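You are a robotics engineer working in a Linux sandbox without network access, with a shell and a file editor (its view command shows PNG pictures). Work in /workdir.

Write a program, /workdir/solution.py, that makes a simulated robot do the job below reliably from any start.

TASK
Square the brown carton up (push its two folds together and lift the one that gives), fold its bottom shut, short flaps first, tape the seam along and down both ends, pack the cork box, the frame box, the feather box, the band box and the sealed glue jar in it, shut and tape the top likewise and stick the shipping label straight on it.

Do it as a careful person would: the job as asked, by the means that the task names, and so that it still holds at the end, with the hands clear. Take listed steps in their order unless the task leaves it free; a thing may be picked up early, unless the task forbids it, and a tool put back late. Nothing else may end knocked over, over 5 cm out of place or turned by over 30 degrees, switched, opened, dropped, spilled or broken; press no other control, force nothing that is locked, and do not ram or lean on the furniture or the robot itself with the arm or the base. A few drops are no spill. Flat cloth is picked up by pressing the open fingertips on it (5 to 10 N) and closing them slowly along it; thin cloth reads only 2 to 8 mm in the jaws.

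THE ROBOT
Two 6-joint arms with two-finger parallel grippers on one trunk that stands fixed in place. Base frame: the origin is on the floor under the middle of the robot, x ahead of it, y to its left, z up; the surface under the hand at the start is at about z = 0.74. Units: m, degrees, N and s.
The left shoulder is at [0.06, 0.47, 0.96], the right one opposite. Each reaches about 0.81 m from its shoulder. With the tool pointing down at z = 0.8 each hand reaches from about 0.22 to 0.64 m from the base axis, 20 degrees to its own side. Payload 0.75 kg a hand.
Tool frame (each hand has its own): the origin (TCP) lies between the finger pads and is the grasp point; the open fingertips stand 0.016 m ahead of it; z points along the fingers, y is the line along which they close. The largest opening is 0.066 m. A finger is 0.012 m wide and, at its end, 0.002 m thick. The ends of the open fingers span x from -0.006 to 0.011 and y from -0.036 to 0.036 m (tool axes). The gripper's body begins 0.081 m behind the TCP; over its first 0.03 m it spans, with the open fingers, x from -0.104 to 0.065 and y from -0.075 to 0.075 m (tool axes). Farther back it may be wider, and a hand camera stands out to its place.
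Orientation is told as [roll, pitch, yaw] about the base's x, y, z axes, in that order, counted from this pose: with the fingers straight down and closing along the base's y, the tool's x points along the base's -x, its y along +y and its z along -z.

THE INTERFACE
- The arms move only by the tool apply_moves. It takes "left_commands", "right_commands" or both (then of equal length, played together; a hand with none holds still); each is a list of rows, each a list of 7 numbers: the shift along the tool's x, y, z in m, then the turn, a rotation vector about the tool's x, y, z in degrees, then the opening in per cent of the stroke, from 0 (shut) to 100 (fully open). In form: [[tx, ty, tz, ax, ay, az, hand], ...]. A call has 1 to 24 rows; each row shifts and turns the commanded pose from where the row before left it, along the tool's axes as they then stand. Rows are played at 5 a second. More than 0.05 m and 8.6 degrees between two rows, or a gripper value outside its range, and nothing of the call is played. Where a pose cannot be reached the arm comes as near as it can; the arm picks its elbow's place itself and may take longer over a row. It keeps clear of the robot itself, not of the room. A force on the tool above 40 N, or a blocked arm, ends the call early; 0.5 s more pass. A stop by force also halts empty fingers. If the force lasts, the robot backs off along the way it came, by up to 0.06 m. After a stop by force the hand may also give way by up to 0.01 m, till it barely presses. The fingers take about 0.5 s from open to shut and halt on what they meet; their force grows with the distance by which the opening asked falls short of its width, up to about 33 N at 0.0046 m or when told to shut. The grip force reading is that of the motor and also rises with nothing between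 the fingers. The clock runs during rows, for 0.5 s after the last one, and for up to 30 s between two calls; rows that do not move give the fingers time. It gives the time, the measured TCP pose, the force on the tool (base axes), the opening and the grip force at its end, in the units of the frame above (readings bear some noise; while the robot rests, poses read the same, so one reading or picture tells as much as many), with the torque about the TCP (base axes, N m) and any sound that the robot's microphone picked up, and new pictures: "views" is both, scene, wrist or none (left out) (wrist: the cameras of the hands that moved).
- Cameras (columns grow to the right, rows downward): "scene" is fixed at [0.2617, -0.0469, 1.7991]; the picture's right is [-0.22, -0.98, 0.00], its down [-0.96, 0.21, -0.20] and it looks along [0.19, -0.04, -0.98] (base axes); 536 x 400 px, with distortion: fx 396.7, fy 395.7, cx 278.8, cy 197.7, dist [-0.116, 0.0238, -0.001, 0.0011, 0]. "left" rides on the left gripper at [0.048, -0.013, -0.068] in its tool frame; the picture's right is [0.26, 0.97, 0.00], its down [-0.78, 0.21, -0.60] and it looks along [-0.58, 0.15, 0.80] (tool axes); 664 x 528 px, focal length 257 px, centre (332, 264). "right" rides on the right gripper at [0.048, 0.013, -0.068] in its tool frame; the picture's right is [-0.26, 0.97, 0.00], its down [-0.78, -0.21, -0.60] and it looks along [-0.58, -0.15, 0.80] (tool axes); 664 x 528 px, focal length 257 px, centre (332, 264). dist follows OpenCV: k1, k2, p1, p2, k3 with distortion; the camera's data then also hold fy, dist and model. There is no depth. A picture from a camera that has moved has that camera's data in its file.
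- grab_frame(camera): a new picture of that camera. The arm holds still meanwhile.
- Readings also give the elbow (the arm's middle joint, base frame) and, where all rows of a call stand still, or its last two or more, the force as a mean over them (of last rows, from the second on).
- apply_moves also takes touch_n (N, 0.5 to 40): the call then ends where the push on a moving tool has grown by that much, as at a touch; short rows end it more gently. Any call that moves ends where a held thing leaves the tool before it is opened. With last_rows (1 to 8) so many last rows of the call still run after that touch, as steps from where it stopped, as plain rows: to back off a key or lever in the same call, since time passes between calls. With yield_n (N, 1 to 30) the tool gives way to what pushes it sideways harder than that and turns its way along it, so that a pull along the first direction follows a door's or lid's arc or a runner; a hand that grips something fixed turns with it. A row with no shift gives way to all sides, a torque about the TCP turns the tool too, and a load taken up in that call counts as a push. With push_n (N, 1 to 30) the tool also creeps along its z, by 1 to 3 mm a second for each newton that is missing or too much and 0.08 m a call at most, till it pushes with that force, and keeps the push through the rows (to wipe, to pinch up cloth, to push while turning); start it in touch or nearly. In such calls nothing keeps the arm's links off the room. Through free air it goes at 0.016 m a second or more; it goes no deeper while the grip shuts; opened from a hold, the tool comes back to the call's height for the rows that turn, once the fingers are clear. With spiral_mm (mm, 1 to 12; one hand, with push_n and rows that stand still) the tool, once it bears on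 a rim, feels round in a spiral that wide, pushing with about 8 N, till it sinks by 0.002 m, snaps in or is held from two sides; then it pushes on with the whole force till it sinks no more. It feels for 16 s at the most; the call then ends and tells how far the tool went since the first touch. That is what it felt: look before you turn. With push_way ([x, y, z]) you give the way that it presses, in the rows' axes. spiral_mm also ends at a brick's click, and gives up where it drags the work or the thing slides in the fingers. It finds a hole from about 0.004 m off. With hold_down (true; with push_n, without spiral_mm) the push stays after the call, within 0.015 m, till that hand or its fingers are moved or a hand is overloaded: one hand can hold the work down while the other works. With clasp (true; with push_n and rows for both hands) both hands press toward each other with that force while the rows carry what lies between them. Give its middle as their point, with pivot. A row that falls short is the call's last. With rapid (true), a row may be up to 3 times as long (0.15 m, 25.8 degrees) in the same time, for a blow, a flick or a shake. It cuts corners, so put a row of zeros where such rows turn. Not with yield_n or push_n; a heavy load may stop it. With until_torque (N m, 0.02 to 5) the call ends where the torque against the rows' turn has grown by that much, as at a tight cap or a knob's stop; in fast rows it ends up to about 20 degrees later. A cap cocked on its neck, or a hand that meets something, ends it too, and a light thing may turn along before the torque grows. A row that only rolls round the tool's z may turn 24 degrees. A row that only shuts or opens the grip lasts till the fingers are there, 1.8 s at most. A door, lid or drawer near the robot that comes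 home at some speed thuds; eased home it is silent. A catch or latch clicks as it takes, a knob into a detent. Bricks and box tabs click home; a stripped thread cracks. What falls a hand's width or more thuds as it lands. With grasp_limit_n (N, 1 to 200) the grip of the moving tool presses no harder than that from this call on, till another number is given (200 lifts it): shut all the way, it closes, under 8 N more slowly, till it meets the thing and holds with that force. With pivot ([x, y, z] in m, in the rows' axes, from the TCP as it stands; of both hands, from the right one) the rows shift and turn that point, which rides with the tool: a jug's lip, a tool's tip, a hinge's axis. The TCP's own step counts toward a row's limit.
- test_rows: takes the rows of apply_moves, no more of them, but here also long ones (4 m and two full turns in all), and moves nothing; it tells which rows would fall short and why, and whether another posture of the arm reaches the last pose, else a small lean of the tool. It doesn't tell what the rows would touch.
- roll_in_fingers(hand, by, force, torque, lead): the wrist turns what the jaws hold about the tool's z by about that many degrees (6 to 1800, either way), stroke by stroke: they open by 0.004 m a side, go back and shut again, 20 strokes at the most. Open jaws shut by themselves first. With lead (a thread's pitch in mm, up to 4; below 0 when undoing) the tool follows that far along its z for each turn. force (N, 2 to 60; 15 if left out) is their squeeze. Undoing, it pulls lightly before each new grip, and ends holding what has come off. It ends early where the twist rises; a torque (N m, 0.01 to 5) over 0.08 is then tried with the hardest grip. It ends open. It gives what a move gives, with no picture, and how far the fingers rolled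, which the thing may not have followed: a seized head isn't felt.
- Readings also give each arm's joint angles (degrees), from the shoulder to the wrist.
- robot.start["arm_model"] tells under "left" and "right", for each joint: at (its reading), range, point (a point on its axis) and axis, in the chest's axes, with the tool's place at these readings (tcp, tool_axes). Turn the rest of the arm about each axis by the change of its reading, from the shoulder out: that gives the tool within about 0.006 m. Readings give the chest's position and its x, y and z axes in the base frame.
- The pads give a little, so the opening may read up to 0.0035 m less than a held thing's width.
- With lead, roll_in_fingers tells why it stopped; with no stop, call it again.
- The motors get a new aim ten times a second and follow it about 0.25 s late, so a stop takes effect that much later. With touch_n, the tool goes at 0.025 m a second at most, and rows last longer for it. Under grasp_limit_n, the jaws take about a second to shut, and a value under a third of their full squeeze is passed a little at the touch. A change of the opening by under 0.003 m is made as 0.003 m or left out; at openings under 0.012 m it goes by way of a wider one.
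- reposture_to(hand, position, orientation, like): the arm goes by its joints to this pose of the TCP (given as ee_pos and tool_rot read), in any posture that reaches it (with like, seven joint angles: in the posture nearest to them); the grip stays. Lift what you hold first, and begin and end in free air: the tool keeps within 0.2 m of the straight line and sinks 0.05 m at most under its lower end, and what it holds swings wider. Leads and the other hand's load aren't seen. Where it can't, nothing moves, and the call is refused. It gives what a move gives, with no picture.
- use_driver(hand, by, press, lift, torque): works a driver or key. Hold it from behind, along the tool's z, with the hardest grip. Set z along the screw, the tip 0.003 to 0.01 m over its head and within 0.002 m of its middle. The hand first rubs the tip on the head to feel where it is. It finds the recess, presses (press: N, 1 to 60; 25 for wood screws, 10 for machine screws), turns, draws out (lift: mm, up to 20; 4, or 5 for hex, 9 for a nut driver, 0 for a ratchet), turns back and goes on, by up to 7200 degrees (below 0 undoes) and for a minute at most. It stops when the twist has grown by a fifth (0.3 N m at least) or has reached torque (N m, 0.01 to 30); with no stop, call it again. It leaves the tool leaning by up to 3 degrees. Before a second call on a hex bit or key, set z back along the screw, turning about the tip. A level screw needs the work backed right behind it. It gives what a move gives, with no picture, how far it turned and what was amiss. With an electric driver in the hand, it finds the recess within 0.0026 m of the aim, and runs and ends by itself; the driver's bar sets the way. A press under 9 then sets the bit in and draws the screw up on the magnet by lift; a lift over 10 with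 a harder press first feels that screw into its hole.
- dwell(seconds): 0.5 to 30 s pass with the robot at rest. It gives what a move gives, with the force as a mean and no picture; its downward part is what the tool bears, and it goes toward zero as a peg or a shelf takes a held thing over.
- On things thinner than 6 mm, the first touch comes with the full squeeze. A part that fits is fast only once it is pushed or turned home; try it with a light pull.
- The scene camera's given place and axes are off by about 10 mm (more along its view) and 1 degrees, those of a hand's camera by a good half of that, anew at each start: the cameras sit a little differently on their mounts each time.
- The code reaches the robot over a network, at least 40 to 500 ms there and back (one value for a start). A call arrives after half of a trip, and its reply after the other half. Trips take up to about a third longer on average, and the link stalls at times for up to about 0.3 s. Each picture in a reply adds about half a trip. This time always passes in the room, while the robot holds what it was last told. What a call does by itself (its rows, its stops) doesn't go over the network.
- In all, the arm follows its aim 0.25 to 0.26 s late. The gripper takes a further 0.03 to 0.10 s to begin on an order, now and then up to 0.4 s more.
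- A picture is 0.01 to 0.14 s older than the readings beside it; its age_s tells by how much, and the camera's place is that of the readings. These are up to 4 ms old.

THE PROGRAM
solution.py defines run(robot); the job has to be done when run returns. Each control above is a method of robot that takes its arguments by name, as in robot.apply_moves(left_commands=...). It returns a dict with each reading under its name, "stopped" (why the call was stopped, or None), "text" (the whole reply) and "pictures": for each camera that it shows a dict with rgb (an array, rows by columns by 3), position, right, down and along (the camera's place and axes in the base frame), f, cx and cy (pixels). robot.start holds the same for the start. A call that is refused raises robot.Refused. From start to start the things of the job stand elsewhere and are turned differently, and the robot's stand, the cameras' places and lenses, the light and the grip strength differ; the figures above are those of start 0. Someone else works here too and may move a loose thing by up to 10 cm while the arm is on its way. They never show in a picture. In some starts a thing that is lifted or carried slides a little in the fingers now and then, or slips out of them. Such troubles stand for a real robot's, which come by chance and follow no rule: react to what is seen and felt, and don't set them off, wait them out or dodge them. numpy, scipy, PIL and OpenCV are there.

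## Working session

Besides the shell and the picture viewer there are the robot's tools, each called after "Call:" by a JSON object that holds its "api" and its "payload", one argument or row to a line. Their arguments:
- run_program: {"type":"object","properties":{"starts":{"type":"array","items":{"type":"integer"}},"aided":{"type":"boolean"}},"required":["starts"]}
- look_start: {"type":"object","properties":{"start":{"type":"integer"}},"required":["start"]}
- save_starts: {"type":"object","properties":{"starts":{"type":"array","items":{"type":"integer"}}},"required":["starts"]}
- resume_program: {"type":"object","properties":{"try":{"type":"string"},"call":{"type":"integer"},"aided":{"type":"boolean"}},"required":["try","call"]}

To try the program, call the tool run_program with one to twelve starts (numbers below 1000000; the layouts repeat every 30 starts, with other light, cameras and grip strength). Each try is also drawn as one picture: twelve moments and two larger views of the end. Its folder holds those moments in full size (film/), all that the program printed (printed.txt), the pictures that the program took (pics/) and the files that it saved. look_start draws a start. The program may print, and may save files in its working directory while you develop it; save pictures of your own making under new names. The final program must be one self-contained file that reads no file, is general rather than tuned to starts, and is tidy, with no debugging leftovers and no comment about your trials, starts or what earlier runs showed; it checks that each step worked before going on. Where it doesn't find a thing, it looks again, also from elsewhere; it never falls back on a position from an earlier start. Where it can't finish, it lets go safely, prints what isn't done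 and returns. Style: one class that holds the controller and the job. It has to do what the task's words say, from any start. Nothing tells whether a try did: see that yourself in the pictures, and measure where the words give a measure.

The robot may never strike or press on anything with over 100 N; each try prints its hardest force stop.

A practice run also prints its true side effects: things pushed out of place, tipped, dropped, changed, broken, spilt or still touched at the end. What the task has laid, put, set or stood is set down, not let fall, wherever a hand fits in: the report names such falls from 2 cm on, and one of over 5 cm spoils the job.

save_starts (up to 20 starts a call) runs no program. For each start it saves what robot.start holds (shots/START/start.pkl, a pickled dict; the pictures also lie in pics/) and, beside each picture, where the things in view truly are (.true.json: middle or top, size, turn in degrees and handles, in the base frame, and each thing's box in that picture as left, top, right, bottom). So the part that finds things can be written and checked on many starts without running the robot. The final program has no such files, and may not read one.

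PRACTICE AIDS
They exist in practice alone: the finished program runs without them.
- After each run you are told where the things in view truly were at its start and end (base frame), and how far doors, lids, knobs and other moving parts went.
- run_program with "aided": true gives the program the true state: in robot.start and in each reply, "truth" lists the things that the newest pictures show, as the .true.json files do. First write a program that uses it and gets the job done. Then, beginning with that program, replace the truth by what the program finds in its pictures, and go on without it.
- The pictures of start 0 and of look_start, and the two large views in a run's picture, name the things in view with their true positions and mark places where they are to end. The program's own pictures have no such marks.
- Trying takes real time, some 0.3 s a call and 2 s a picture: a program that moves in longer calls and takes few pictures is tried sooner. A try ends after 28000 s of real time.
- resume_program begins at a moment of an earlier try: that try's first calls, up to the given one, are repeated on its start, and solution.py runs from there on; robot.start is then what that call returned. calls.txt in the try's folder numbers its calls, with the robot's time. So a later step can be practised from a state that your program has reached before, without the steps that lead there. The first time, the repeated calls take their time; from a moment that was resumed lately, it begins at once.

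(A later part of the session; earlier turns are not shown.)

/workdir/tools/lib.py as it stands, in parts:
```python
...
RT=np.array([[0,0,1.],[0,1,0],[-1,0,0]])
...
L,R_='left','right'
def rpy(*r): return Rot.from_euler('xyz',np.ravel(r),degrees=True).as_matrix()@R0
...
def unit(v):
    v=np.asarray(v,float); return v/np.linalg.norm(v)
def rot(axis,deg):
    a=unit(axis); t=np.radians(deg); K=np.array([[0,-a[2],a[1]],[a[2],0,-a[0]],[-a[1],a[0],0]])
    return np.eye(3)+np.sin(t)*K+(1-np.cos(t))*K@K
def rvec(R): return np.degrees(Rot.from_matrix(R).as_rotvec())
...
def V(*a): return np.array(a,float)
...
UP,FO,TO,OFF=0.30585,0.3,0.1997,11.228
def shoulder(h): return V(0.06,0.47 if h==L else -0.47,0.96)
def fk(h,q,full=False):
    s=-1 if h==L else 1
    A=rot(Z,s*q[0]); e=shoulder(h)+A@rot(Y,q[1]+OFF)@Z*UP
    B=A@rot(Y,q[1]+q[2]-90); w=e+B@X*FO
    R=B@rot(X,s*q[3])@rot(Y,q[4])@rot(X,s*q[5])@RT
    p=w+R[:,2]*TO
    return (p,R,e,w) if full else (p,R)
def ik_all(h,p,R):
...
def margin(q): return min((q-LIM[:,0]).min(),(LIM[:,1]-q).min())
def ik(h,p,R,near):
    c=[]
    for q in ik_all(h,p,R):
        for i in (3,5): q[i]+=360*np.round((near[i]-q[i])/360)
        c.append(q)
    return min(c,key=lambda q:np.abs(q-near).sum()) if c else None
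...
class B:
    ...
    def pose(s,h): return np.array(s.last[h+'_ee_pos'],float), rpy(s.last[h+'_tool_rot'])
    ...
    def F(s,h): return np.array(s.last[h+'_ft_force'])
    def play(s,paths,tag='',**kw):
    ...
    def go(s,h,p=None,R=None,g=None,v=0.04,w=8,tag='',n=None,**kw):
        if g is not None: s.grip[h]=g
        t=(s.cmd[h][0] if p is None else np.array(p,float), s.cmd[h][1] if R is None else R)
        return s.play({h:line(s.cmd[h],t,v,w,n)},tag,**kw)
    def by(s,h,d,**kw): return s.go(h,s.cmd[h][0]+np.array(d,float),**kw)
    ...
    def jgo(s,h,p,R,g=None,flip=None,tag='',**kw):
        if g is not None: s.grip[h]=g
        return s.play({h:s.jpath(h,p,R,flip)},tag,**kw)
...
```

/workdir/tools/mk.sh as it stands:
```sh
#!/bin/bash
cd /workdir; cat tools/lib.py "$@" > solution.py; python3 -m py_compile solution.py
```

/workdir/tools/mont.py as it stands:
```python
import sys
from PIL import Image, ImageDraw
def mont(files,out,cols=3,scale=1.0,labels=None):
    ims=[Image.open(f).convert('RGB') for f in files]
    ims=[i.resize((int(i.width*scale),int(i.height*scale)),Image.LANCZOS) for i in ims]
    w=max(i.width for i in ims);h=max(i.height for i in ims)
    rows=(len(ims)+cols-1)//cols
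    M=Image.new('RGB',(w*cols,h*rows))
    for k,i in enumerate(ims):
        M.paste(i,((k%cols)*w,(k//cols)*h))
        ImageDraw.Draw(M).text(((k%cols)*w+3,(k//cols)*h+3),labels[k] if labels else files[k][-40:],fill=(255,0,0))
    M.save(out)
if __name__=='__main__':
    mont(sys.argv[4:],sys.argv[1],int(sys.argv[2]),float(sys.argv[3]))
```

```bash
cd /workdir && cat > tools/kfit.py <<'E'
import sys; sys.path.insert(0,'/workdir/tools')
from lib import *
from scipy.optimize import least_squares
def rx(a): return Rot.from_rotvec(np.radians(a)[:,None]*X).as_matrix()
def ry(a): return Rot.from_rotvec(np.radians(a)[:,None]*Y).as_matrix()
def rz(a): return Rot.from_rotvec(np.radians(a)[:,None]*Z).as_matrix()
def fkv(h,q):
    s=-1 if h==L else 1
    A=rz(s*q[:,0]); S=shoulder(h); e=S+A@ry(q[:,1]+OFF)@Z*UP
    B=A@ry(q[:,1]+q[:,2]-90); w=e+B@X*FO
    B4=B@rx(s*q[:,3]); R=B4@ry(q[:,4])@rx(s*q[:,5])@RT
    p=w+R[:,:,2]*TO
    ax=np.stack([np.tile(s*Z,(len(q),1)),A@Y,A@Y,s*B@X,B4@Y,s*R[:,:,2]],1)
    pt=np.stack([S+0*e,S+0*e,e,w,w,w],1)
    ms=[(0.8,S+(e-S)*0.7,2),(0.3,e+(w-e)*0.33,3),(0.4,e+(w-e)*0.85,4),(0.1,w+R[:,:,2]*.04,5),(0.85,p+R@V(-0.022,0,-0.095),6)]
    tau=np.zeros((len(q),6))
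    for m,c,k in ms: tau[:,:k]+=np.einsum('nij,nij->ni',np.cross(c[:,None]-pt,-9.81*m*Z),ax)[:,:k]
    return p,R,tau
def load(f):
    (C,Q,P,cnt,obs),meta=pickle.load(open(f+'/ba.pkl','rb')); D={}
    for h in (L,R_):
        I=[i for i,m in enumerate(meta) if m[0]==h and cnt[i]>40]
        q=np.array([ik(h,V(*meta[i][1][h+'_ee_pos']),rpy(meta[i][1][h+'_tool_rot']),np.delete(meta[i][1][h+'_joint angles'],2)) for i in I])
        qc=np.array([ik(h,*meta[i][3],q[k]) for k,i in enumerate(I)])
        p,R,tau=fkv(h,q)
        mp=np.mean([R[k].T@(meta[i][2][0]-p[k]) for k,i in enumerate(I)],0); mR=Rot.from_matrix([R[k].T@meta[i][2][1] for k,i in enumerate(I)]).mean().as_matrix()
        D[h]=dict(q=q,qc=qc,tau=tau,mp=mp,mR=mR,C=C[I],Q=Q[I])
    return D,(C,Q,P,meta)
def rv(v): return Rot.from_rotvec(np.radians(v)).as_matrix()
def model(h,d,x,mode):
    dq=x[:6]+x[12:18]*d['tau']*(mode>0)+x[18:24]*np.tanh(d['tau']/V(1,.3,.3,.05,.05,.02))*(mode>1)
    p,R,_=fkv(h,d['q']+dq)
    return p+R@(d['mp']+x[6:9]/1e3),R@rv(x[9:12])@d['mR']
def fit(D,mode):
    def res(x,split=False):
        out=[]
        for k,h in enumerate(D):
            d=D[h]; c,q=model(h,d,x[7+24*k:31+24*k],mode); W=rv(x[3:6]); o=V(.45,0,.9)
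            Cw=(d['C']-o)@W.T*(1+x[6]/100)+o+x[:3]/1e3
            out.append(np.c_[(Cw-c)*1e3,rvec(W@d['Q']@q.transpose(0,2,1))*6])
        out=np.vstack(out)
        return out if split else np.r_[out.ravel(),x*0.05]
    x=least_squares(res,np.zeros(55),loss='soft_l1').x
    return x,res(x,True)
if __name__=='__main__':
  np.set_printoptions(precision=2)
  for f in sys.argv[1:]:
    D,_=load(f)
    for mode in (0,1,2):
        x,r=fit(D,mode); print(f,mode,'mad',np.median(np.abs(r),0)*1.5/V(1,1,1,6,6,6),'W',x[:7])
        if mode: 
          for k,h in enumerate(D): y=x[7+24*k:31+24*k]; print('   ',h,'off',y[:6],'mount',y[6:12],'flex',y[12:18],'bl',y[18:] if mode>1 else '')
    print(D[L]['mp']*1e3,D[R_]['mp']*1e3)
E
python3 tools/kfit.py runs/006_start0 runs/006_start7 runs/006_start10
```

```text
runs/006_start0 0 mad [0.37 0.41 0.52 0.09 0.09 0.06] W [ 5.14 -1.97 -0.32 -0.49 -0.65 -0.12  0.63]
runs/006_start0 1 mad [0.4  0.38 0.42 0.06 0.06 0.04] W [ 5.24 -2.44 -0.18 -0.51 -0.68 -0.14  0.65]
    left off [ 0.03 -0.12  0.36  0.8  -1.84 -3.85] mount [ 1.74  7.63  3.13  0.1  -0.2  -2.55] flex [ 0.   -0.   -0.06 -0.37 -0.16 -0.35] bl 
    right off [-0.79 -0.02 -0.71  1.28  0.96 -1.07] mount [ 1.77  1.05  1.47 -0.52  0.56 -1.58] flex [-0.    0.   -0.01  0.15  0.02  0.12] bl 
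runs/006_start0 2 mad [0.39 0.37 0.45 0.07 0.06 0.05] W [ 5.24 -2.44 -0.16 -0.51 -0.68 -0.14  0.65]
    left off [ 0.03 -0.06  0.17  0.79 -1.84 -3.85] mount [ 1.74  7.62  3.13  0.11 -0.2  -2.55] flex [-0.   -0.   -0.06 -0.43 -0.12  0.05] bl [-0.   -0.06  0.17  0.03 -0.01 -0.05]
    right off [-0.79 -0.01 -0.36  1.28  0.97 -1.06] mount [ 1.77  1.06  1.46 -0.52  0.56 -1.58] flex [ 0.    0.   -0.01  0.17 -0.    0.7 ] bl [-0.   -0.01 -0.36 -0.01  0.01 -0.06]
[ 47.85 -12.38 -68.64] [ 47.73  11.96 -67.6 ]
runs/006_start7 0 mad [0.44 0.36 0.43 0.08 0.09 0.07] W [-4.98 -0.13  0.64  0.07  0.53 -0.34 -0.1 ]
runs/006_start7 1 mad [0.44 0.31 0.63 0.07 0.06 0.06] W [-5.38 -0.49  0.27  0.05  0.59 -0.37 -0.13]
    left off [ 0.16 -0.16  0.02 -0.17  1.08  1.14] mount [-1.22 -1.56  0.08  0.05  0.06  0.44] flex [ 0.   -0.    0.01 -0.1  -0.02 -0.08] bl 
    right off [ 0.13 -0.53  0.48 -0.7   1.33  1.65] mount [ 4.99  2.17  2.54 -0.11  0.17  0.85] flex [ 0.    0.01 -0.09  0.33  0.23  0.52] bl 
runs/006_start7 2 mad [0.47 0.32 0.65 0.07 0.07 0.06] W [-5.38 -0.48  0.28  0.04  0.59 -0.37 -0.14]
    left off [ 0.16 -0.08  0.01 -0.17  1.08  1.14] mount [-1.24 -1.56  0.12  0.05  0.06  0.44] flex [-0.   -0.    0.01 -0.12 -0.03 -0.08] bl [-0.   -0.08  0.01  0.01  0.    0.  ]
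    right off [ 0.13 -0.26  0.22 -0.7   1.33  1.65] mount [ 4.97  2.18  2.56 -0.11  0.17  0.84] flex [ 0.    0.01 -0.09  0.31  0.07  0.23] bl [-0.   -0.26  0.22  0.01  0.05  0.03]
[ 47.92 -12.44 -68.64] [ 47.75  12.01 -67.66]
runs/006_start10 0 mad [0.59 0.33 0.6  0.1  0.09 0.05] W [ 1.56  1.43 -5.42  0.3  -0.27 -0.13 -0.64]
runs/006_start10 1 mad [0.56 0.36 0.5  0.07 0.08 0.08] W [ 1.36  2.   -5.83  0.32 -0.22 -0.1  -0.65]
    left off [ 0.78  0.27 -0.1  -2.01 -1.52 -1.77] mount [ 3.88  1.03  1.23 -0.33  0.24  0.08] flex [0.   0.01 0.04 0.56 0.19 0.3 ] bl 
    right off [ 0.34  0.58 -0.07 -1.44 -0.54  1.57] mount [-3.51  0.83  7.03  0.17 -0.01  0.14] flex [-0.   -0.01  0.   -0.09 -0.02 -0.18] bl 
runs/006_start10 2 mad [0.52 0.36 0.49 0.07 0.07 0.08] W [ 1.35  2.   -5.87  0.32 -0.21 -0.1  -0.65]
    left off [ 0.78  0.14 -0.06 -2.01 -1.53 -1.78] mount [ 3.88  1.04  1.24 -0.34  0.25  0.07] flex [0.   0.   0.04 0.69 0.18 0.35] bl [ 0.    0.14 -0.06 -0.06  0.   -0.01]
    right off [ 0.34  0.29 -0.04 -1.44 -0.54  1.57] mount [-3.52  0.83  7.03  0.17 -0.01  0.14] flex [-0.   -0.01  0.01 -0.1  -0.06 -0.42] bl [ 0.    0.29 -0.04  0.    0.01  0.02]
[ 47.86 -12.4  -68.7 ] [ 47.76  12.04 -67.63]
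```

```bash
cd /workdir && cat >> tools/lib.py <<'E'
MP={L:V(0.0479,-0.0124,-0.0686),R_:V(0.0477,0.012,-0.0676)}
def _m(r,d,a):
    U,_,Vt=np.linalg.svd(np.column_stack([r,d,a])); return U@Vt
MR={L:_m([0.256,0.967,0],[-0.776,0.206,-0.597],[-0.577,0.153,0.802]),R_:_m([-0.256,0.967,0],[-0.776,-0.206,-0.597],[-0.577,-0.153,0.802])}
def view_pose(h,cam,tg,q0,pix=(0,-0.35),zmin=0.83):
    """best reachable tool pose with camera at cam and target at normalized pixel pix"""
    best=None; a=unit(V(*tg)-V(*cam)); r=unit(MR[h]@V(pix[0],pix[1],1))
    Rb=Rot.align_vectors([a],[r])[0].as_matrix()
    for k in range(0,360,15):
        R=rot(a,k)@Rb; p=V(*cam)-R@MP[h]
        pts=[p+R@V(*v) for v in [(0,.036,.016),(0,-.036,.016),(-.115,0,-.09),(.065,0,-.07),(0,.075,-.08),(0,-.075,-.08),(0,0,-.23)]]
        if min(x[2] for x in pts)<zmin: continue
        for q in ik_all(h,p,R):
            if margin(q)>6 and abs(q[4])>15:
                c=np.abs(q-q0).sum()
                if best is None or c<best[0]: best=(c,p,R)
    return best and best[1:]
E
cat > exp/e3.py <<'E'
def run(robot):
    b=B(robot); b.verbose=False; data=[]
    def keep(h): data.append((h,b.last,b.cmd[h]))
    b.jgo(R_,[0.4,-0.25,1.15],rpy(0,-80,20)); b.jgo(L,[0.4,0.25,1.15],rpy(0,-80,-20))
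    for g in (100,70,40,0):
        b.play({h:[(*b.cmd[h],g)]*4 for h in (L,R_)},views='wrist'); keep(L); keep(R_)
    b.play({h:[(*b.cmd[h],100)]*2 for h in (L,R_)})
    # left looks at right hand
    b.jgo(R_,[0.45,-0.08,0.95],rpy(0,0,0))
    b.jgo(L,*view_pose(L,[0.45,0.17,1.03],[0.45,-0.08,1.03],b.q(L),zmin=0.86))
    for yaw,g in ((0,100),(45,100),(90,100),(90,0),(135,0),(180,0),(-45,0),(-90,0),(-90,100)):
        b.jgo(R_,[0.45,-0.08,0.95],rpy(0,0,yaw),g=g); b.play({L:[b.cmd[L]]*2},views='wrist'); keep(L)
    b.jgo(L,[0.3,0.55,1.05],rpy(0,0,0))
    tg=[0.615,-0.525,0.77]
    b.jgo(R_,[0.45,-0.5,1.0],rpy(0,0,0))
    for c in ([0.6,-0.525,0.90],[0.53,-0.5,0.95],[0.44,-0.53,0.95],[0.6,-0.6,0.87],[0.56,-0.61,0.86],[0.61,-0.45,0.87],[0.66,-0.56,0.88]):
        t=view_pose(R_,c,tg if c[2]<0.93 else [c[0],c[1],0.77],b.q(R_),zmin=0.825)
        if not t: print('no',c); continue
        b.jgo(R_,t[0]+0.1*Z,t[1]); b.go(R_,*t); b.go(R_,views='wrist'); keep(R_); b.by(R_,0.1*Z)
    pickle.dump(data,open('data.pkl','wb'))
E
tools/mk.sh exp/e3.py
```

```text
(no output)
```

Call:
{"api": "run_program", "payload": {
  "starts": [0],
  "aided": true
}}

```text
start 0: the program ran to its end; ended at 72 s after 39 calls; force stops 0; side effects: none; picture: runs/007_start0/film.png
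truly, at the start (base frame, m): brown carton middle [0.39, -0.174, 0.742], turned -68.0 degrees; cork box middle [0.325, 0.031, 0.753], turned 174.0 degrees; brown carton inside top [0.348, -0.191, 0.818], turned -68.0 degrees; frame box middle [0.448, 0.032, 0.76], turned 171.0 degrees; feather box middle [0.336, 0.216, 0.755], turned 150.0 degrees; band box middle [0.481, 0.24, 0.754], turned 179.0 degrees; sealed glue jar middle [0.467, 0.149, 0.759], turned -27.0 degrees; shipping label middle [0.568, 0.125, 0.815], turned -110.0 degrees; brown carton left bottom flap middle [0.3, -0.178, 0.748], turned to 0.0 degrees (shut 90.0, open 0.0); brown carton left wall middle [0.378, -0.146, 0.748], turned to 2.0 degrees (shut 90.0, open 0.0); brown carton front bottom flap middle [0.307, -0.208, 0.742], turned to 0.0 degrees (shut 90.0, open 0.0); brown carton left top flap middle [0.457, -0.115, 0.748], turned to 0.0 degrees (shut 90.0, open 0.0); brown carton front top flap middle [0.472, -0.141, 0.742], turned to 0.0 degrees (shut 90.0, open 0.0); brown carton back bottom flap middle [0.363, -0.347, 0.751], turned to 0.0 degrees (shut 90.0, open 0.0); brown carton back wall middle [0.446, -0.313, 0.751], turned to 178.0 degrees (shut 90.0, open 0.0); label feeder middle [0.593, 0.116, 0.777], turned -110.0 degrees
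truly, at the end (base frame, m): cork box middle [0.325, 0.031, 0.753], turned 174.0 degrees; brown carton inside top [0.348, -0.191, 0.818], turned -68.0 degrees; frame box middle [0.448, 0.032, 0.76], turned 171.0 degrees; feather box middle [0.336, 0.216, 0.755], turned 150.0 degrees; band box middle [0.481, 0.24, 0.754], turned 179.0 degrees; sealed glue jar middle [0.467, 0.149, 0.759], turned -27.0 degrees; shipping label middle [0.568, 0.125, 0.815], turned -110.0 degrees; red tape gun middle [0.476, -0.519, 0.769], turned 13.0 degrees; brown carton right bottom flap middle [0.378, -0.373, 0.744], turned to -0.0 degrees (shut 90.0, open 0.0); glued skirt middle [0.445, -0.758, 0.781], turned 90.0 degrees; brown carton right wall middle [0.457, -0.341, 0.744], turned to 2.0 degrees (shut 90.0, open 0.0); glued skirt middle [0.535, -0.758, 0.781], turned 90.0 degrees; brown carton back bottom flap middle [0.363, -0.347, 0.751], turned to 0.0 degrees (shut 90.0, open 0.0); brown carton back wall middle [0.446, -0.313, 0.751], turned to 178.0 degrees (shut 90.0, open 0.0); glued skirt middle [0.355, -0.758, 0.781], turned 90.0 degrees; brown carton back top flap middle [0.528, -0.28, 0.751], turned to 0.0 degrees (shut 90.0, open 0.0)
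truly, parts that move: brown carton left bottom flap turns from 90 (shut) to 0 (open) degrees: 0 at the start, 0 to 0 on the way, 0 at the end; brown carton left wall turns from 90 (shut) to 0 (open) degrees: 2 at the start, 2 to 2 on the way, 2 at the end; brown carton front bottom flap turns from 90 (shut) to 0 (open) degrees: 0 at the start, 0 to 0 on the way, 0 at the end; brown carton left top flap turns from 90 (shut) to 0 (open) degrees: 0 at the start, 0 to 0 on the way, 0 at the end; brown carton front top flap turns from 90 (shut) to 0 (open) degrees: 0 at the start, 0 to 0 on the way, 0 at the end; brown carton back bottom flap turns from 90 (shut) to 0 (open) degrees: 0 at the start, 0 to 0 on the way, 0 at the end; brown carton back wall turns from 90 (shut) to 0 (open) degrees: 178 at the start, 178 to 178 on the way, 178 at the end; brown carton back top flap turns from 90 (shut) to 0 (open) degrees: 0 at the start, 0 to 0 on the way, 0 at the end
no [0.6, -0.525, 0.9]
no [0.6, -0.6, 0.87]
no [0.56, -0.61, 0.86]
no [0.61, -0.45, 0.87]
no [0.66, -0.56, 0.88]
```

```bash
cd /workdir && python3 tools/mont.py tmp/a.png 3 0.8 $(ls runs/007_start0/pics/*_left.png | sed -n '2p;5p;6p;8p;9p;11p;14p') $(ls runs/007_start0/pics/*_right.png | tail -2)
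```

```text
(no output)
```

View /workdir/tmp/a.png

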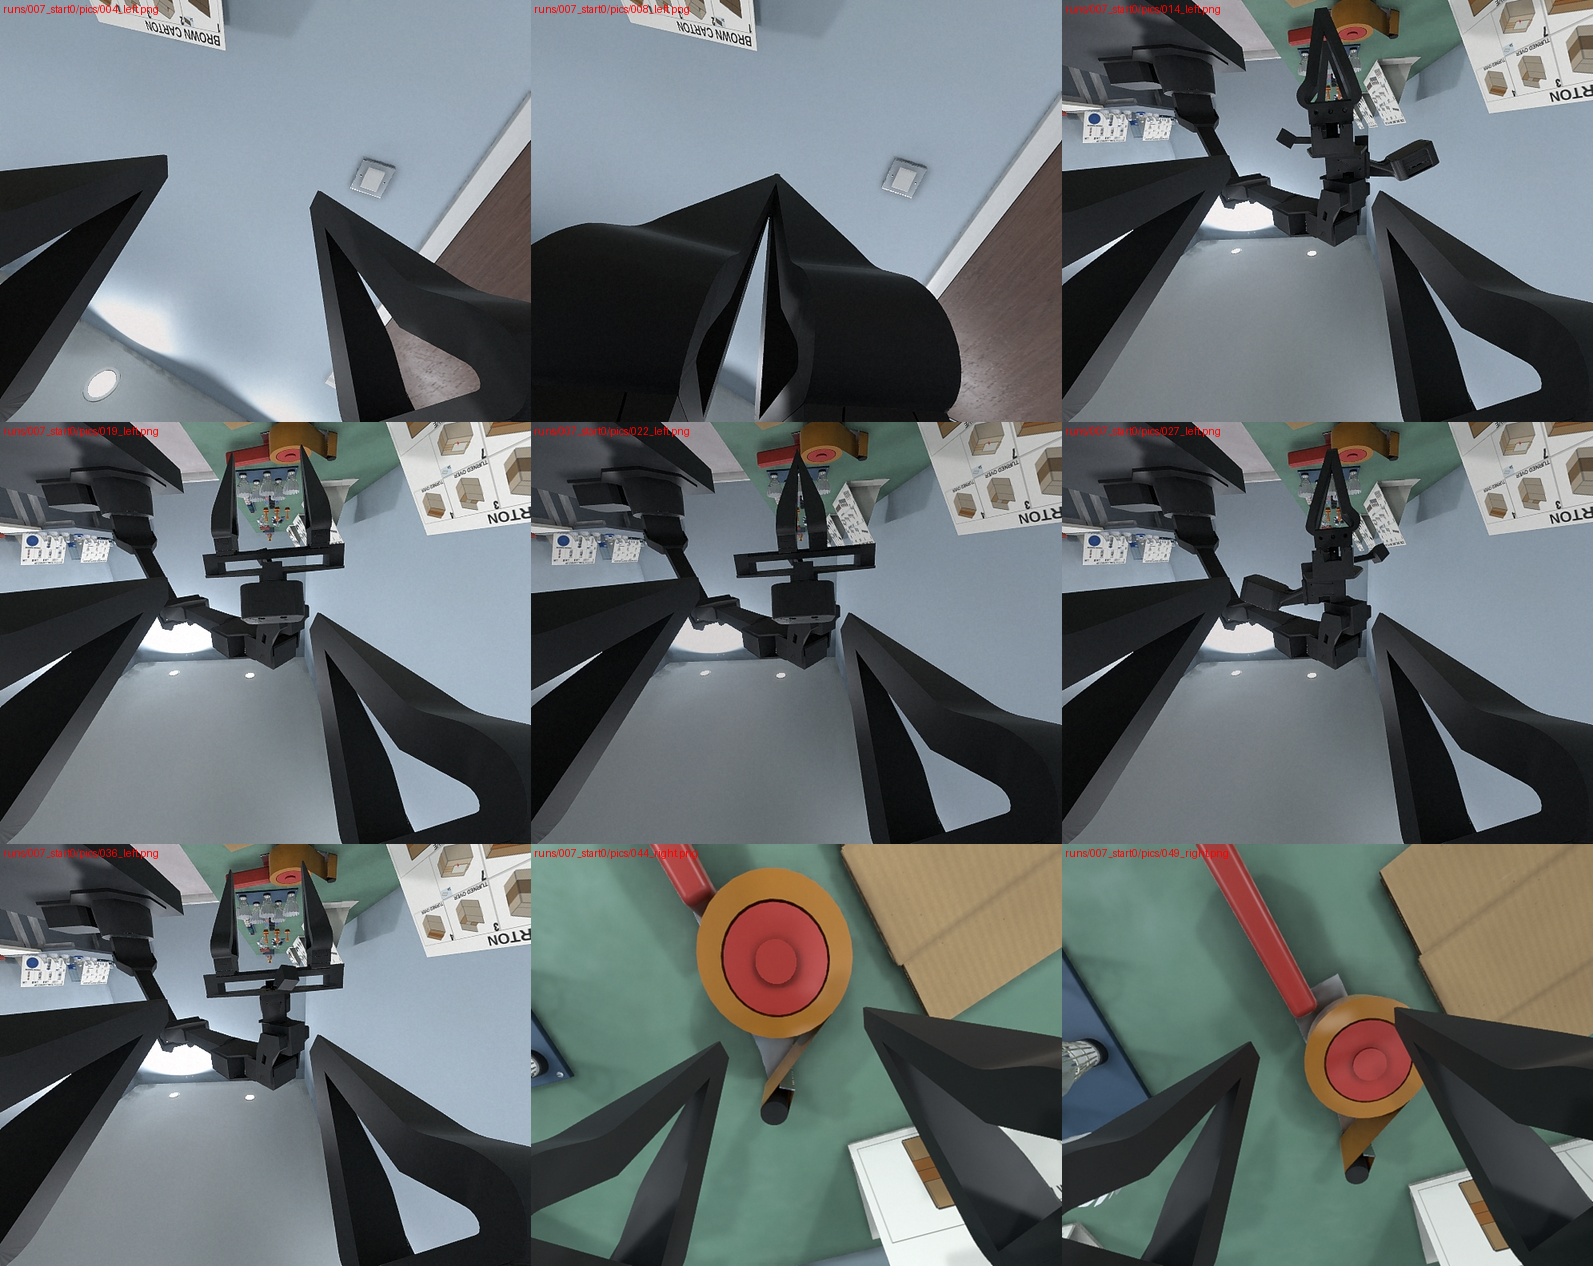

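```bash
cd /workdir && cat > tmp/f1.py <<'E'
import sys; sys.path.insert(0,'/workdir/tools')
from kfit import *
import cv2
from mont import mont
cal={}
for s in (0,7,10):
    f=f'runs/006_start{s}'; D,_=load(f); x,r=fit(D,1)
    data=pickle.load(open(f+'/data.pkl','rb'))
    for k,h in enumerate(D):
        y=x[7+24*k:31+24*k]; d=D[h]
        A=np.array([cv2.cvtColor(e[1]['pictures'][h]['rgb'],cv2.COLOR_RGB2GRAY) for e in data if e[0]==h]); 
        p=[e[1]['pictures'][h] for e in data if e[0]==h][0]
        cal[s,h]=dict(x=y,mp=d['mp']+y[6:9]/1e3,mR=rv(y[9:12])@d['mR'],med=np.median(A,0),f=p['f'],W=x[:7])
        print(s,h,p['f'],p['cx'],p['cy'],p.get('dist'),d['mR'].T.round(4).tolist())
pickle.dump(cal,open('tmp/cal.pkl','wb'))
out=[]
for (s,h),c in cal.items():
    im=cv2.cvtColor(cv2.resize(np.clip(c['med']*2,0,255).astype(np.uint8),None,fx=2,fy=2),cv2.COLOR_GRAY2BGR)
    for P in [(x,y,z) for x,z in ((-0.001,.016),(0.006,.016),(-.006,0),(0.011,0)) for y in (-.033,.033)]:
        v=c['mR'].T@(V(*P)-c['mp']); u=(v[:2]/v[2]*c['f']+(332,264))*2
        cv2.circle(im,tuple(u.astype(int)),3,(0,0,255),-1)
    out.append(im[320:720,300:1000])
cv2.imwrite('tmp/a.png',np.vstack([np.hstack(out[i:i+2]) for i in (0,2,4)]))
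E
python3 tmp/f1.py
```

```text
0 left 257.3 332.0 264.0 None [[0.2559, 0.9667, 0.0001], [-0.7756, 0.2054, -0.5968], [-0.577, 0.1526, 0.8024]]
0 right 257.3 332.0 264.0 None [[-0.256, 0.9667, -0.0002], [-0.7756, -0.2055, -0.5968], [-0.5769, -0.1526, 0.8024]]
7 left 257.3 332.0 264.0 None [[0.2539, 0.9672, -0.0007], [-0.7767, 0.2035, -0.5961], [-0.5764, 0.1519, 0.8029]]
7 right 257.3 332.0 264.0 None [[-0.259, 0.9659, -0.0005], [-0.7749, -0.2081, -0.5968], [-0.5766, -0.1542, 0.8024]]
10 left 257.3 332.0 264.0 None [[0.2558, 0.9667, -0.0004], [-0.7758, 0.205, -0.5967], [-0.5768, 0.1529, 0.8024]]
10 right 257.3 332.0 264.0 None [[-0.2558, 0.9667, -0.0001], [-0.7756, -0.2053, -0.5969], [-0.5771, -0.1526, 0.8023]]
```

View /workdir/tmp/a.png

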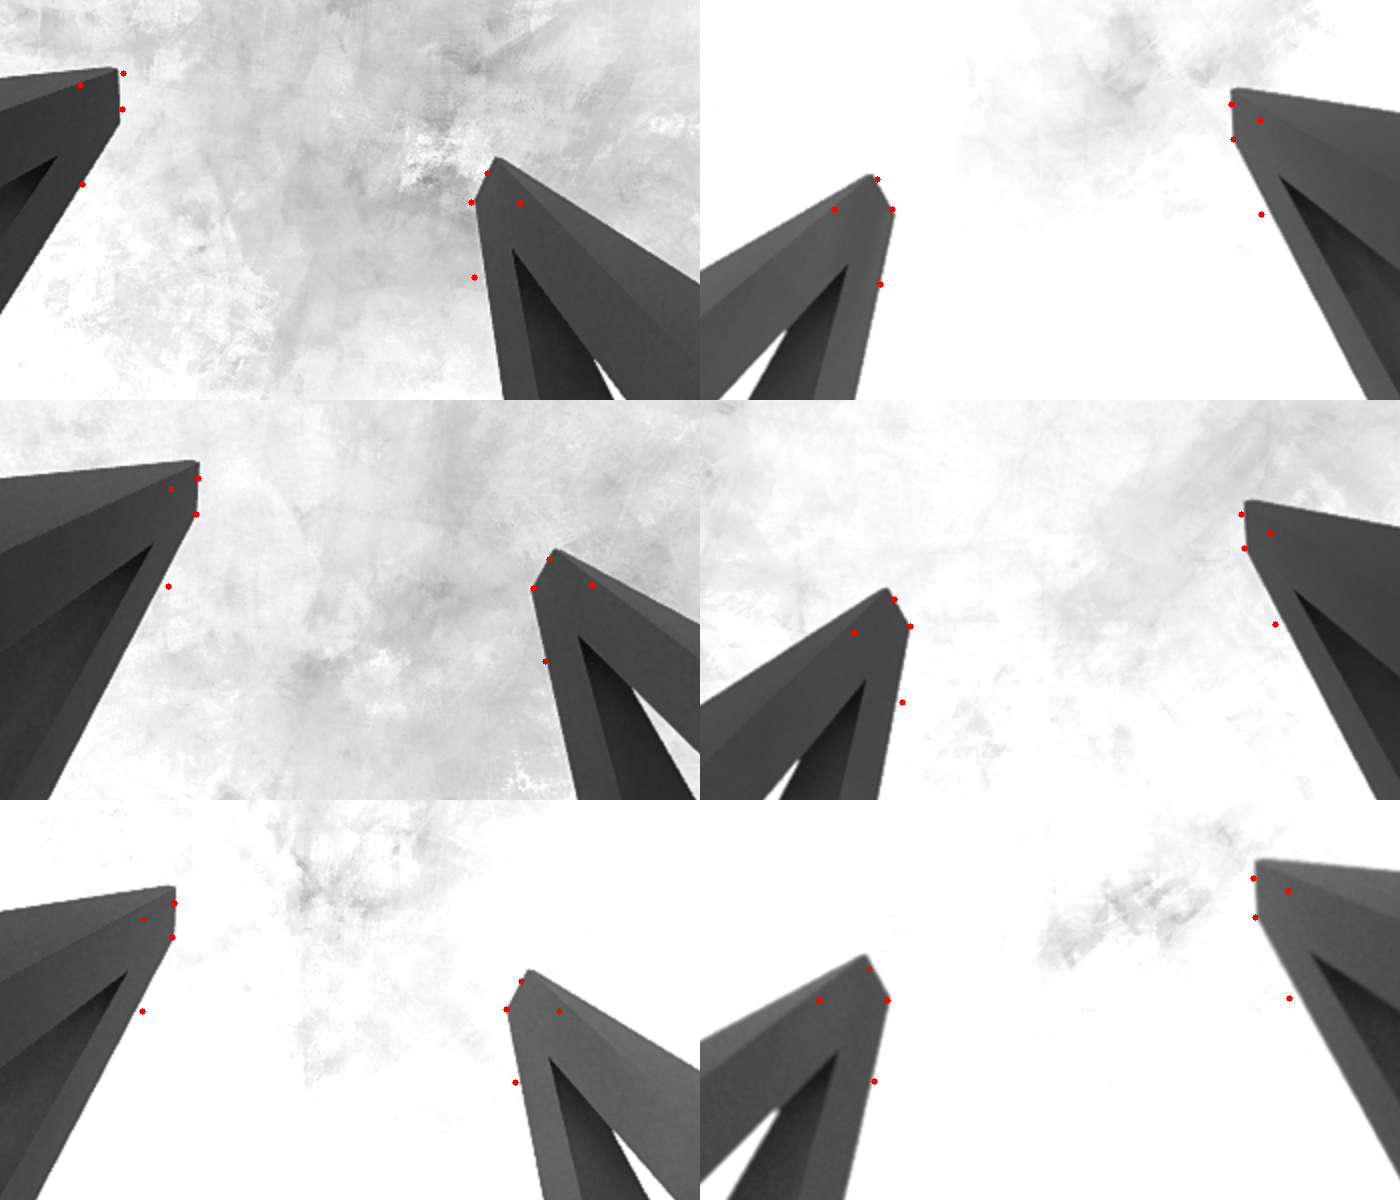

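```bash
cd /workdir && cat > tmp/f2.py <<'E'
import sys; sys.path.insert(0,'/workdir/tools')
from kfit import *
np.set_printoptions(precision=2)
for s in (0,7,10):
    _,meta=pickle.load(open(f'runs/006_start{s}/ba.pkl','rb'))
    for h in (L,R_):
        M=[m for m in meta if m[0]==h]
        q=np.array([ik(h,V(*m[1][h+'_ee_pos']),rpy(m[1][h+'_tool_rot']),np.delete(m[1][h+'_joint angles'],2)) for m in M])
        qc=np.array([ik(h,*m[3],q[k]) for k,m in enumerate(M)])
        e=(q-qc)[1:]; d=np.diff(qc,axis=0); tau=fkv(h,q)[2][1:]
        out=[]
        for j in range(6):
            ok=np.abs(d[:,j])>3
            A=np.c_[-np.sign(d[ok,j]),tau[ok,j] if j else np.ones(ok.sum())]; c=np.linalg.lstsq(A,e[ok,j],rcond=None)[0]
            out.append(f"j{j+1} db {c[0]:.2f} sag {c[1]:.2f} sd {np.std(e[ok,j]-A@c):.2f}")
        print(s,h[0],' | '.join(out))
        if s==0 and h==R_:
            for k in range(14): print(d[k].round(),e[k],tau[k].round(1))
E
python3 tmp/f2.py
```

```text
0 l j1 db 0.13 sag -0.04 sd 0.19 | j2 db 0.79 sag 0.07 sd 0.55 | j3 db 0.23 sag -0.04 sd 1.05 | j4 db 0.34 sag -1.33 sd 0.41 | j5 db 0.08 sag -0.02 sd 0.40 | j6 db 0.03 sag 0.44 sd 0.73
0 r j1 db 0.05 sag -0.14 sd 0.20 | j2 db 0.87 sag 0.06 sd 0.36 | j3 db 0.28 sag 0.00 sd 0.44 | j4 db 0.40 sag -0.88 sd 0.41 | j5 db 0.23 sag 0.04 sd 0.28 | j6 db 0.17 sag 0.60 sd 0.45
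[ 26. -12.   0. -25.  -6.  50.] [-0.76  0.78 -0.09  1.5   0.53 -1.25] [ 0.   4.   4.2 -0.4  0.3  0. ]
[-12.  39. -44.  34.  29. 133.] [ 0.   -0.44  0.62  0.31  0.04 -0.38] [ 0.   7.8  3.9 -0.7 -0.2 -0. ]
[ 62.   7. -23. -90. -27.  65.] [-0.09  0.19 -0.67  0.45  0.95 -0.3 ] [0.  9.1 4.5 0.4 0.4 0.1]
[ -31.  -48.   81.  118.  -11. -140.] [-0.06  0.42 -0.64 -0.99  0.41  1.21] [ 0.   3.5  4.  -0.4 -0.3  0.1]
[ 14.  47. -96. -78.  39.  79.] [-0.12 -0.12 -0.41  0.14  0.49  0.23] [ 0.   8.9  4.3 -0.   0.4  0.1]
[-56. -59.  93.  52. -10. -92.] [-0.04  0.61  0.12  0.39  0.52 -0.07] [ 0.   2.4  4.1 -0.7 -0.1  0.2]
[ 52.  10. -27. -70. -10.  27.] [-0.26 -1.    0.96  0.25 -0.07 -0.06] [0.  3.9 4.6 0.2 0.5 0. ]
[-21.  52. -48.  65.  15.  78.] [ 0.11 -0.32  0.33  0.06 -0.01 -0.09] [ 0.   8.9  4.1 -0.7 -0.  -0. ]
[ -24.  -10.    5.  -24.   25. -179.] [-0.27  2.16 -0.58  0.6   0.09  0.01] [ 0.   8.   3.9 -0.7 -0.1  0.1]
[ 44. -47.  67. -28. -69.  70.] [-0.48  1.22 -0.46  0.96 -0.24 -1.25] [ 0.   3.3  4.5 -0.   0.7  0. ]
[-20.  56. -94.  10.  74. -45.] [-0.08  0.39 -0.76  0.46  0.22  0.41] [ 0.   8.8  4.1 -0.4  0.1  0. ]
[-20. -26.  48.  15. -15.   0.] [-0.38  1.41 -0.1   0.45  0.39 -0.41] [ 0.   6.4  4.1 -0.6 -0.   0.1]
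[ 70.  26. -28. -55.  -8. 138.] [-0.1  -0.34  0.19 -0.14  0.39 -0.05] [0.  8.8 4.1 0.5 0.  0. ]
[-75. -10.  23.  97.   2. -37.] [-0.25  1.68 -0.07  0.02  0.34  0.05] [ 0.   7.9  3.9 -0.8 -0.3  0. ]
7 l j1 db 0.14 sag 0.04 sd 0.21 | j2 db 0.73 sag 0.07 sd 0.36 | j3 db 0.17 sag 0.00 sd 0.72 | j4 db 0.17 sag -0.90 sd 0.43 | j5 db 0.02 sag -0.28 sd 0.35 | j6 db 0.01 sag 0.01 sd 0.58
7 r j1 db 0.03 sag -0.24 sd 0.28 | j2 db 0.98 sag 0.07 sd 0.42 | j3 db 0.22 sag 0.02 sd 0.46 | j4 db 0.43 sag -1.19 sd 0.35 | j5 db 0.24 sag 0.03 sd 0.34 | j6 db 0.16 sag -3.50 sd 0.41
10 l j1 db 0.14 sag -0.06 sd 0.17 | j2 db 0.74 sag 0.07 sd 0.23 | j3 db 0.19 sag -0.00 sd 0.45 | j4 db 0.25 sag -1.07 sd 0.41 | j5 db 0.09 sag -0.03 sd 0.32 | j6 db 0.16 sag -1.50 sd 0.43
10 r j1 db -0.01 sag -0.18 sd 0.17 | j2 db 0.86 sag 0.06 sd 0.28 | j3 db 0.19 sag 0.02 sd 0.38 | j4 db 0.23 sag -0.58 sd 0.26 | j5 db 0.26 sag -0.04 sd 0.24 | j6 db 0.06 sag 0.21 sd 0.27
```

```bash
cd /workdir && cat > exp/e4.py <<'E'
def run(robot):
    b=B(robot); b.verbose=False; data=[]
    for p,r in (([0.45,0.25,0.95],(0,0,0)),([0.45,0.12,0.86],(-40,-10,0)),([0.35,0.35,1.0],(-20,20,0))):
        q0={}
        for h,s in ((L,1),(R_,-1)):
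            b.jgo(h,V(*p)*V(1,s,1),rpy(V(*r)*V(s,1,s))); q0[h]=ik(h,*b.cmd[h],b.q(h))
        seq=list(np.arange(0,4,.5))+list(np.arange(4,-1,-.5))+list(np.arange(-1,3,.5))+[3,3,3]+[-3,-3,3,3]
        prev=0
        for a in seq:
            n=int(np.ceil(abs(a-prev)/0.6)) or 1
            b.play({h:[fk(h,q0[h]+x*V(-1,-1,1,1,1,1)) for x in np.linspace(prev,a,n+1)[1:]] for h in q0}); prev=a
            data.append((a,{h:(ik(h,*b.pose(h),b.q(h))-ik(h,*b.cmd[h],b.q(h)),b.q(h),b.F(h),b.last[h+'_moment']) for h in q0}))
    pickle.dump(data,open('data.pkl','wb'))
E
tools/mk.sh exp/e4.py
```

```text
(no output)
```

Call:
{"api": "run_program", "payload": {
  "starts": [0]
}}

```text
start 0: the program ran to its end; ended at 109 s after 105 calls; force stops 0; side effects: none; picture: runs/008_start0/film.png
truly, at the start (base frame, m): brown carton middle [0.39, -0.174, 0.742], turned -68.0 degrees; cork box middle [0.325, 0.031, 0.753], turned 174.0 degrees; brown carton inside top [0.348, -0.191, 0.818], turned -68.0 degrees; frame box middle [0.448, 0.032, 0.76], turned 171.0 degrees; feather box middle [0.336, 0.216, 0.755], turned 150.0 degrees; band box middle [0.481, 0.24, 0.754], turned 179.0 degrees; sealed glue jar middle [0.467, 0.149, 0.759], turned -27.0 degrees; shipping label middle [0.568, 0.125, 0.815], turned -110.0 degrees; brown carton left bottom flap middle [0.3, -0.178, 0.748], turned to 0.0 degrees (shut 90.0, open 0.0); brown carton left wall middle [0.378, -0.146, 0.748], turned to 2.0 degrees (shut 90.0, open 0.0); brown carton front bottom flap middle [0.307, -0.208, 0.742], turned to 0.0 degrees (shut 90.0, open 0.0); brown carton left top flap middle [0.457, -0.115, 0.748], turned to 0.0 degrees (shut 90.0, open 0.0); brown carton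 front top flap middle [0.472, -0.141, 0.742], turned to 0.0 degrees (shut 90.0, open 0.0); brown carton back bottom flap middle [0.363, -0.347, 0.751], turned to 0.0 degrees (shut 90.0, open 0.0); brown carton back wall middle [0.446, -0.313, 0.751], turned to 178.0 degrees (shut 90.0, open 0.0); label feeder middle [0.593, 0.116, 0.777], turned -110.0 degrees
truly, at the end (base frame, m): brown carton middle [0.39, -0.174, 0.742], turned -68.0 degrees; cork box middle [0.325, 0.031, 0.753], turned 174.0 degrees; brown carton inside top [0.348, -0.191, 0.818], turned -68.0 degrees; frame box middle [0.448, 0.032, 0.76], turned 171.0 degrees; feather box middle [0.336, 0.216, 0.755], turned 150.0 degrees; band box middle [0.481, 0.24, 0.754], turned 179.0 degrees; sealed glue jar middle [0.467, 0.149, 0.759], turned -27.0 degrees; shipping label middle [0.568, 0.125, 0.815], turned -110.0 degrees; brown carton back bottom flap middle [0.363, -0.347, 0.751], turned to 0.0 degrees (shut 90.0, open 0.0); brown carton back wall middle [0.446, -0.313, 0.751], turned to 178.0 degrees (shut 90.0, open 0.0); brown carton front bottom flap middle [0.307, -0.208, 0.742], turned to 0.0 degrees (shut 90.0, open 0.0); brown carton left bottom flap middle [0.3, -0.178, 0.748], turned to 0.0 degrees (shut 90.0, open 0.0); red tape gun middle [0.476, -0.519, 0.769], turned 13.0 degrees; brown carton back top flap middle [0.528, -0.28, 0.751], turned to 0.0 degrees (shut 90.0, open 0.0); brown carton left wall middle [0.378, -0.146, 0.748], turned to 2.0 degrees (shut 90.0, open 0.0); brown carton front top flap middle [0.472, -0.141, 0.742], turned to 0.0 degrees (shut 90.0, open 0.0)
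truly, parts that move: brown carton left bottom flap turns from 90 (shut) to 0 (open) degrees: 0 at the start, 0 to 0 on the way, 0 at the end; brown carton left wall turns from 90 (shut) to 0 (open) degrees: 2 at the start, 2 to 2 on the way, 2 at the end; brown carton front bottom flap turns from 90 (shut) to 0 (open) degrees: 0 at the start, 0 to 0 on the way, 0 at the end; brown carton left top flap turns from 90 (shut) to 0 (open) degrees: 0 at the start, 0 to 0 on the way, 0 at the end; brown carton front top flap turns from 90 (shut) to 0 (open) degrees: 0 at the start, 0 to 0 on the way, 0 at the end; brown carton back bottom flap turns from 90 (shut) to 0 (open) degrees: 0 at the start, 0 to 0 on the way, 0 at the end; brown carton back wall turns from 90 (shut) to 0 (open) degrees: 178 at the start, 178 to 178 on the way, 178 at the end; brown carton back top flap turns from 90 (shut) to 0 (open) degrees: 0 at the start, 0 to 0 on the way, 0 at the end
```

```bash
cd /workdir && python3 -c "
import pickle,numpy as np
d=pickle.load(open('runs/008_start0/data.pkl','rb'))
f=lambda v,n=2:' '.join(f'{x:.{n}f}' for x in v)
for i,(a,x) in enumerate(d):
    if i<33 or i%33 in (8,18,26,30,32): print(a,'|',f(x['left'][0]),'|',f(x['right'][0]),'|',f(x['right'][2],0), (x['right'][1] if i%33==8 else ''))
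"
```

```text
0.0 | -0.02 -0.34 -0.64 0.47 0.15 -0.13 | 0.11 -0.20 -0.91 0.12 0.70 0.08 | 2 1 3 
0.5 | -0.05 0.17 -0.76 0.37 -0.04 -0.55 | -0.12 0.24 -0.46 0.53 0.08 -0.46 | 2 1 0 
1.0 | 0.08 0.67 -0.50 0.21 -0.35 -0.30 | 0.04 0.80 -0.85 0.22 0.10 -0.54 | 4 3 0 
1.5 | -0.06 1.14 -0.38 0.49 -0.39 -0.42 | 0.07 1.26 -0.46 0.33 -0.10 -0.45 | 6 4 0 
2.0 | -0.03 1.59 -0.66 0.50 -0.08 -0.50 | 0.02 1.56 -0.54 0.50 -0.17 -0.56 | 8 5 -1 
2.5 | -0.14 1.36 -0.35 0.53 -0.28 -0.51 | 0.19 1.41 -0.31 0.08 -0.33 -0.20 | 7 4 -0 
3.0 | -0.18 1.58 -0.68 0.55 0.07 -0.44 | 0.02 1.63 -0.67 0.33 0.02 -0.31 | 8 4 -0 
3.5 | 0.11 1.51 -0.49 0.22 -0.19 -0.49 | 0.09 1.30 -0.18 0.23 -0.31 -0.32 | 7 4 -1 
4.0 | -0.04 1.19 -0.23 0.29 -0.41 -0.53 | -0.02 1.52 -0.35 0.45 -0.25 -0.35 | 8 4 0 [25.4 17.1 88.1  4.5 79.7 33. ]
3.5 | -0.51 0.71 0.26 0.83 0.17 -0.21 | -0.33 0.91 0.23 0.67 0.23 0.18 | 2 -0 -1 
3.0 | -0.34 0.18 0.21 0.85 0.61 -0.12 | -0.45 0.35 0.77 0.74 0.07 -0.16 | -2 -1 -3 
2.5 | -0.25 -0.33 0.24 0.53 0.57 0.22 | -0.36 -0.10 0.26 0.54 0.55 -0.09 | -5 -3 -1 
2.0 | -0.21 -0.61 0.32 0.51 0.54 0.16 | -0.29 -0.51 0.20 0.65 0.60 -0.04 | -6 -5 -1 
1.5 | -0.21 -0.65 0.31 0.56 0.43 -0.05 | -0.28 -0.78 0.58 0.67 -0.12 -0.16 | -3 -2 0 
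1.0 | -0.21 -0.76 0.50 0.68 0.26 -0.09 | -0.20 -0.59 0.62 0.51 0.07 0.16 | -5 -4 0 
0.5 | -0.34 -0.61 0.31 0.65 0.54 0.10 | -0.23 -0.38 0.19 0.56 0.48 0.12 | -7 -4 -1 
0.0 | -0.29 -0.66 0.53 0.65 0.24 -0.04 | -0.36 -0.55 0.34 0.93 0.39 -0.18 | -7 -4 -1 
-0.5 | -0.28 -0.63 0.46 0.57 0.17 0.11 | -0.16 -0.56 0.35 0.44 0.39 0.06 | -7 -3 -0 
-1.0 | -0.39 -0.59 0.33 0.70 0.51 -0.11 | -0.26 -0.54 0.29 0.60 0.32 0.24 | -7 -4 -1 
-0.5 | 0.01 -0.07 -0.19 0.20 0.01 -0.52 | 0.28 0.09 -0.43 0.04 -0.18 -0.11 | 2 1 2 
0.0 | 0.00 0.39 -0.25 0.36 -0.34 -0.39 | -0.04 0.58 -0.47 0.42 0.00 -0.54 | 4 4 0 
0.5 | -0.12 0.94 -0.48 0.42 -0.20 -0.34 | 0.01 1.08 -0.22 0.20 -0.37 -0.36 | 7 4 -1 
1.0 | -0.08 1.44 -0.52 0.46 -0.08 -0.43 | -0.00 1.45 -0.49 0.37 -0.07 -0.33 | 8 5 0 
1.5 | -0.01 1.53 -0.58 0.43 -0.07 -0.46 | 0.11 1.34 -0.27 0.19 -0.41 -0.30 | 8 4 -1 
2.0 | -0.03 1.43 -0.41 0.54 -0.30 -0.41 | -0.02 1.39 -0.14 0.46 -0.49 -0.39 | 8 4 -1 
2.5 | -0.02 1.30 -0.22 0.48 -0.44 -0.39 | 0.02 1.33 -0.15 0.30 -0.07 -0.22 | 4 3 -2 
3 | -0.01 1.54 -0.66 0.38 -0.16 -0.54 | 0.02 1.58 -0.50 0.26 -0.17 -0.60 | 8 3 -2 
3 | -0.03 1.58 -0.72 0.43 -0.06 -0.57 | 0.04 1.46 -0.27 0.23 -0.14 -0.58 | 7 4 -1 
3 | -0.03 1.58 -0.72 0.43 -0.06 -0.57 | -0.00 1.42 -0.22 0.32 -0.20 -0.54 | 6 3 0 
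-3 | -0.29 -0.80 0.80 0.67 -0.02 -0.14 | -0.42 -0.35 0.04 0.62 0.65 -0.07 | -5 -3 -0 
-3 | -0.24 -0.76 0.74 0.57 0.04 -0.07 | -0.32 -0.34 -0.00 0.58 0.15 -0.16 | -0 -0 2 
3 | 0.08 1.64 -0.87 0.12 0.11 -0.39 | 0.06 1.45 -0.40 0.35 -0.20 -0.48 | 8 4 0 
3 | 0.05 1.46 -0.66 0.12 0.07 -0.42 | 0.02 1.48 -0.42 0.40 -0.12 -0.53 | 7 4 -0 
4.0 | 0.14 1.40 -0.46 0.10 0.02 0.02 | 0.20 1.29 -0.27 -0.26 -0.13 0.16 | 7 4 -3 [ 27.6  24.9 104.9  61.   38.7 -12.1]
-1.0 | -0.29 -0.57 0.56 0.86 0.57 -0.59 | -0.28 -0.86 0.73 0.76 0.43 -0.37 | -5 -5 2 
3 | 0.11 1.45 -0.63 0.02 0.18 0.38 | 0.14 1.42 -0.49 -0.30 0.03 0.32 | 5 3 -3 
-3 | -0.19 -0.47 0.07 -0.06 0.72 0.18 | -0.26 -0.46 0.15 0.15 0.50 0.35 | -6 -4 2 
3 | 0.26 1.37 -0.28 0.55 -0.18 -0.20 | 0.04 1.45 -0.33 0.21 0.10 -0.48 | 6 4 -3 
4.0 | -0.22 1.18 -0.52 0.30 0.05 -0.47 | -0.25 1.08 -0.32 0.39 -0.07 -0.74 | 6 2 0 [  4.   -1.  107.6  27.   95.   12.1]
-1.0 | -0.39 -0.71 0.72 0.67 0.10 -0.25 | -0.45 -0.75 0.57 0.44 0.45 0.03 | -5 -1 -1 
3 | -0.16 1.02 -0.47 0.30 -0.05 -0.60 | -0.17 0.94 -0.25 0.23 -0.08 -0.85 | 7 1 -0 
-3 | -0.46 -0.76 0.64 0.93 0.30 -0.31 | -0.63 -0.70 0.58 0.85 0.39 -0.25 | -6 -2 -2 
3 | -0.16 0.96 -0.36 0.47 -0.20 -0.45 | -0.06 1.12 -0.37 0.28 -0.10 -0.74 | 6 1 0 
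```

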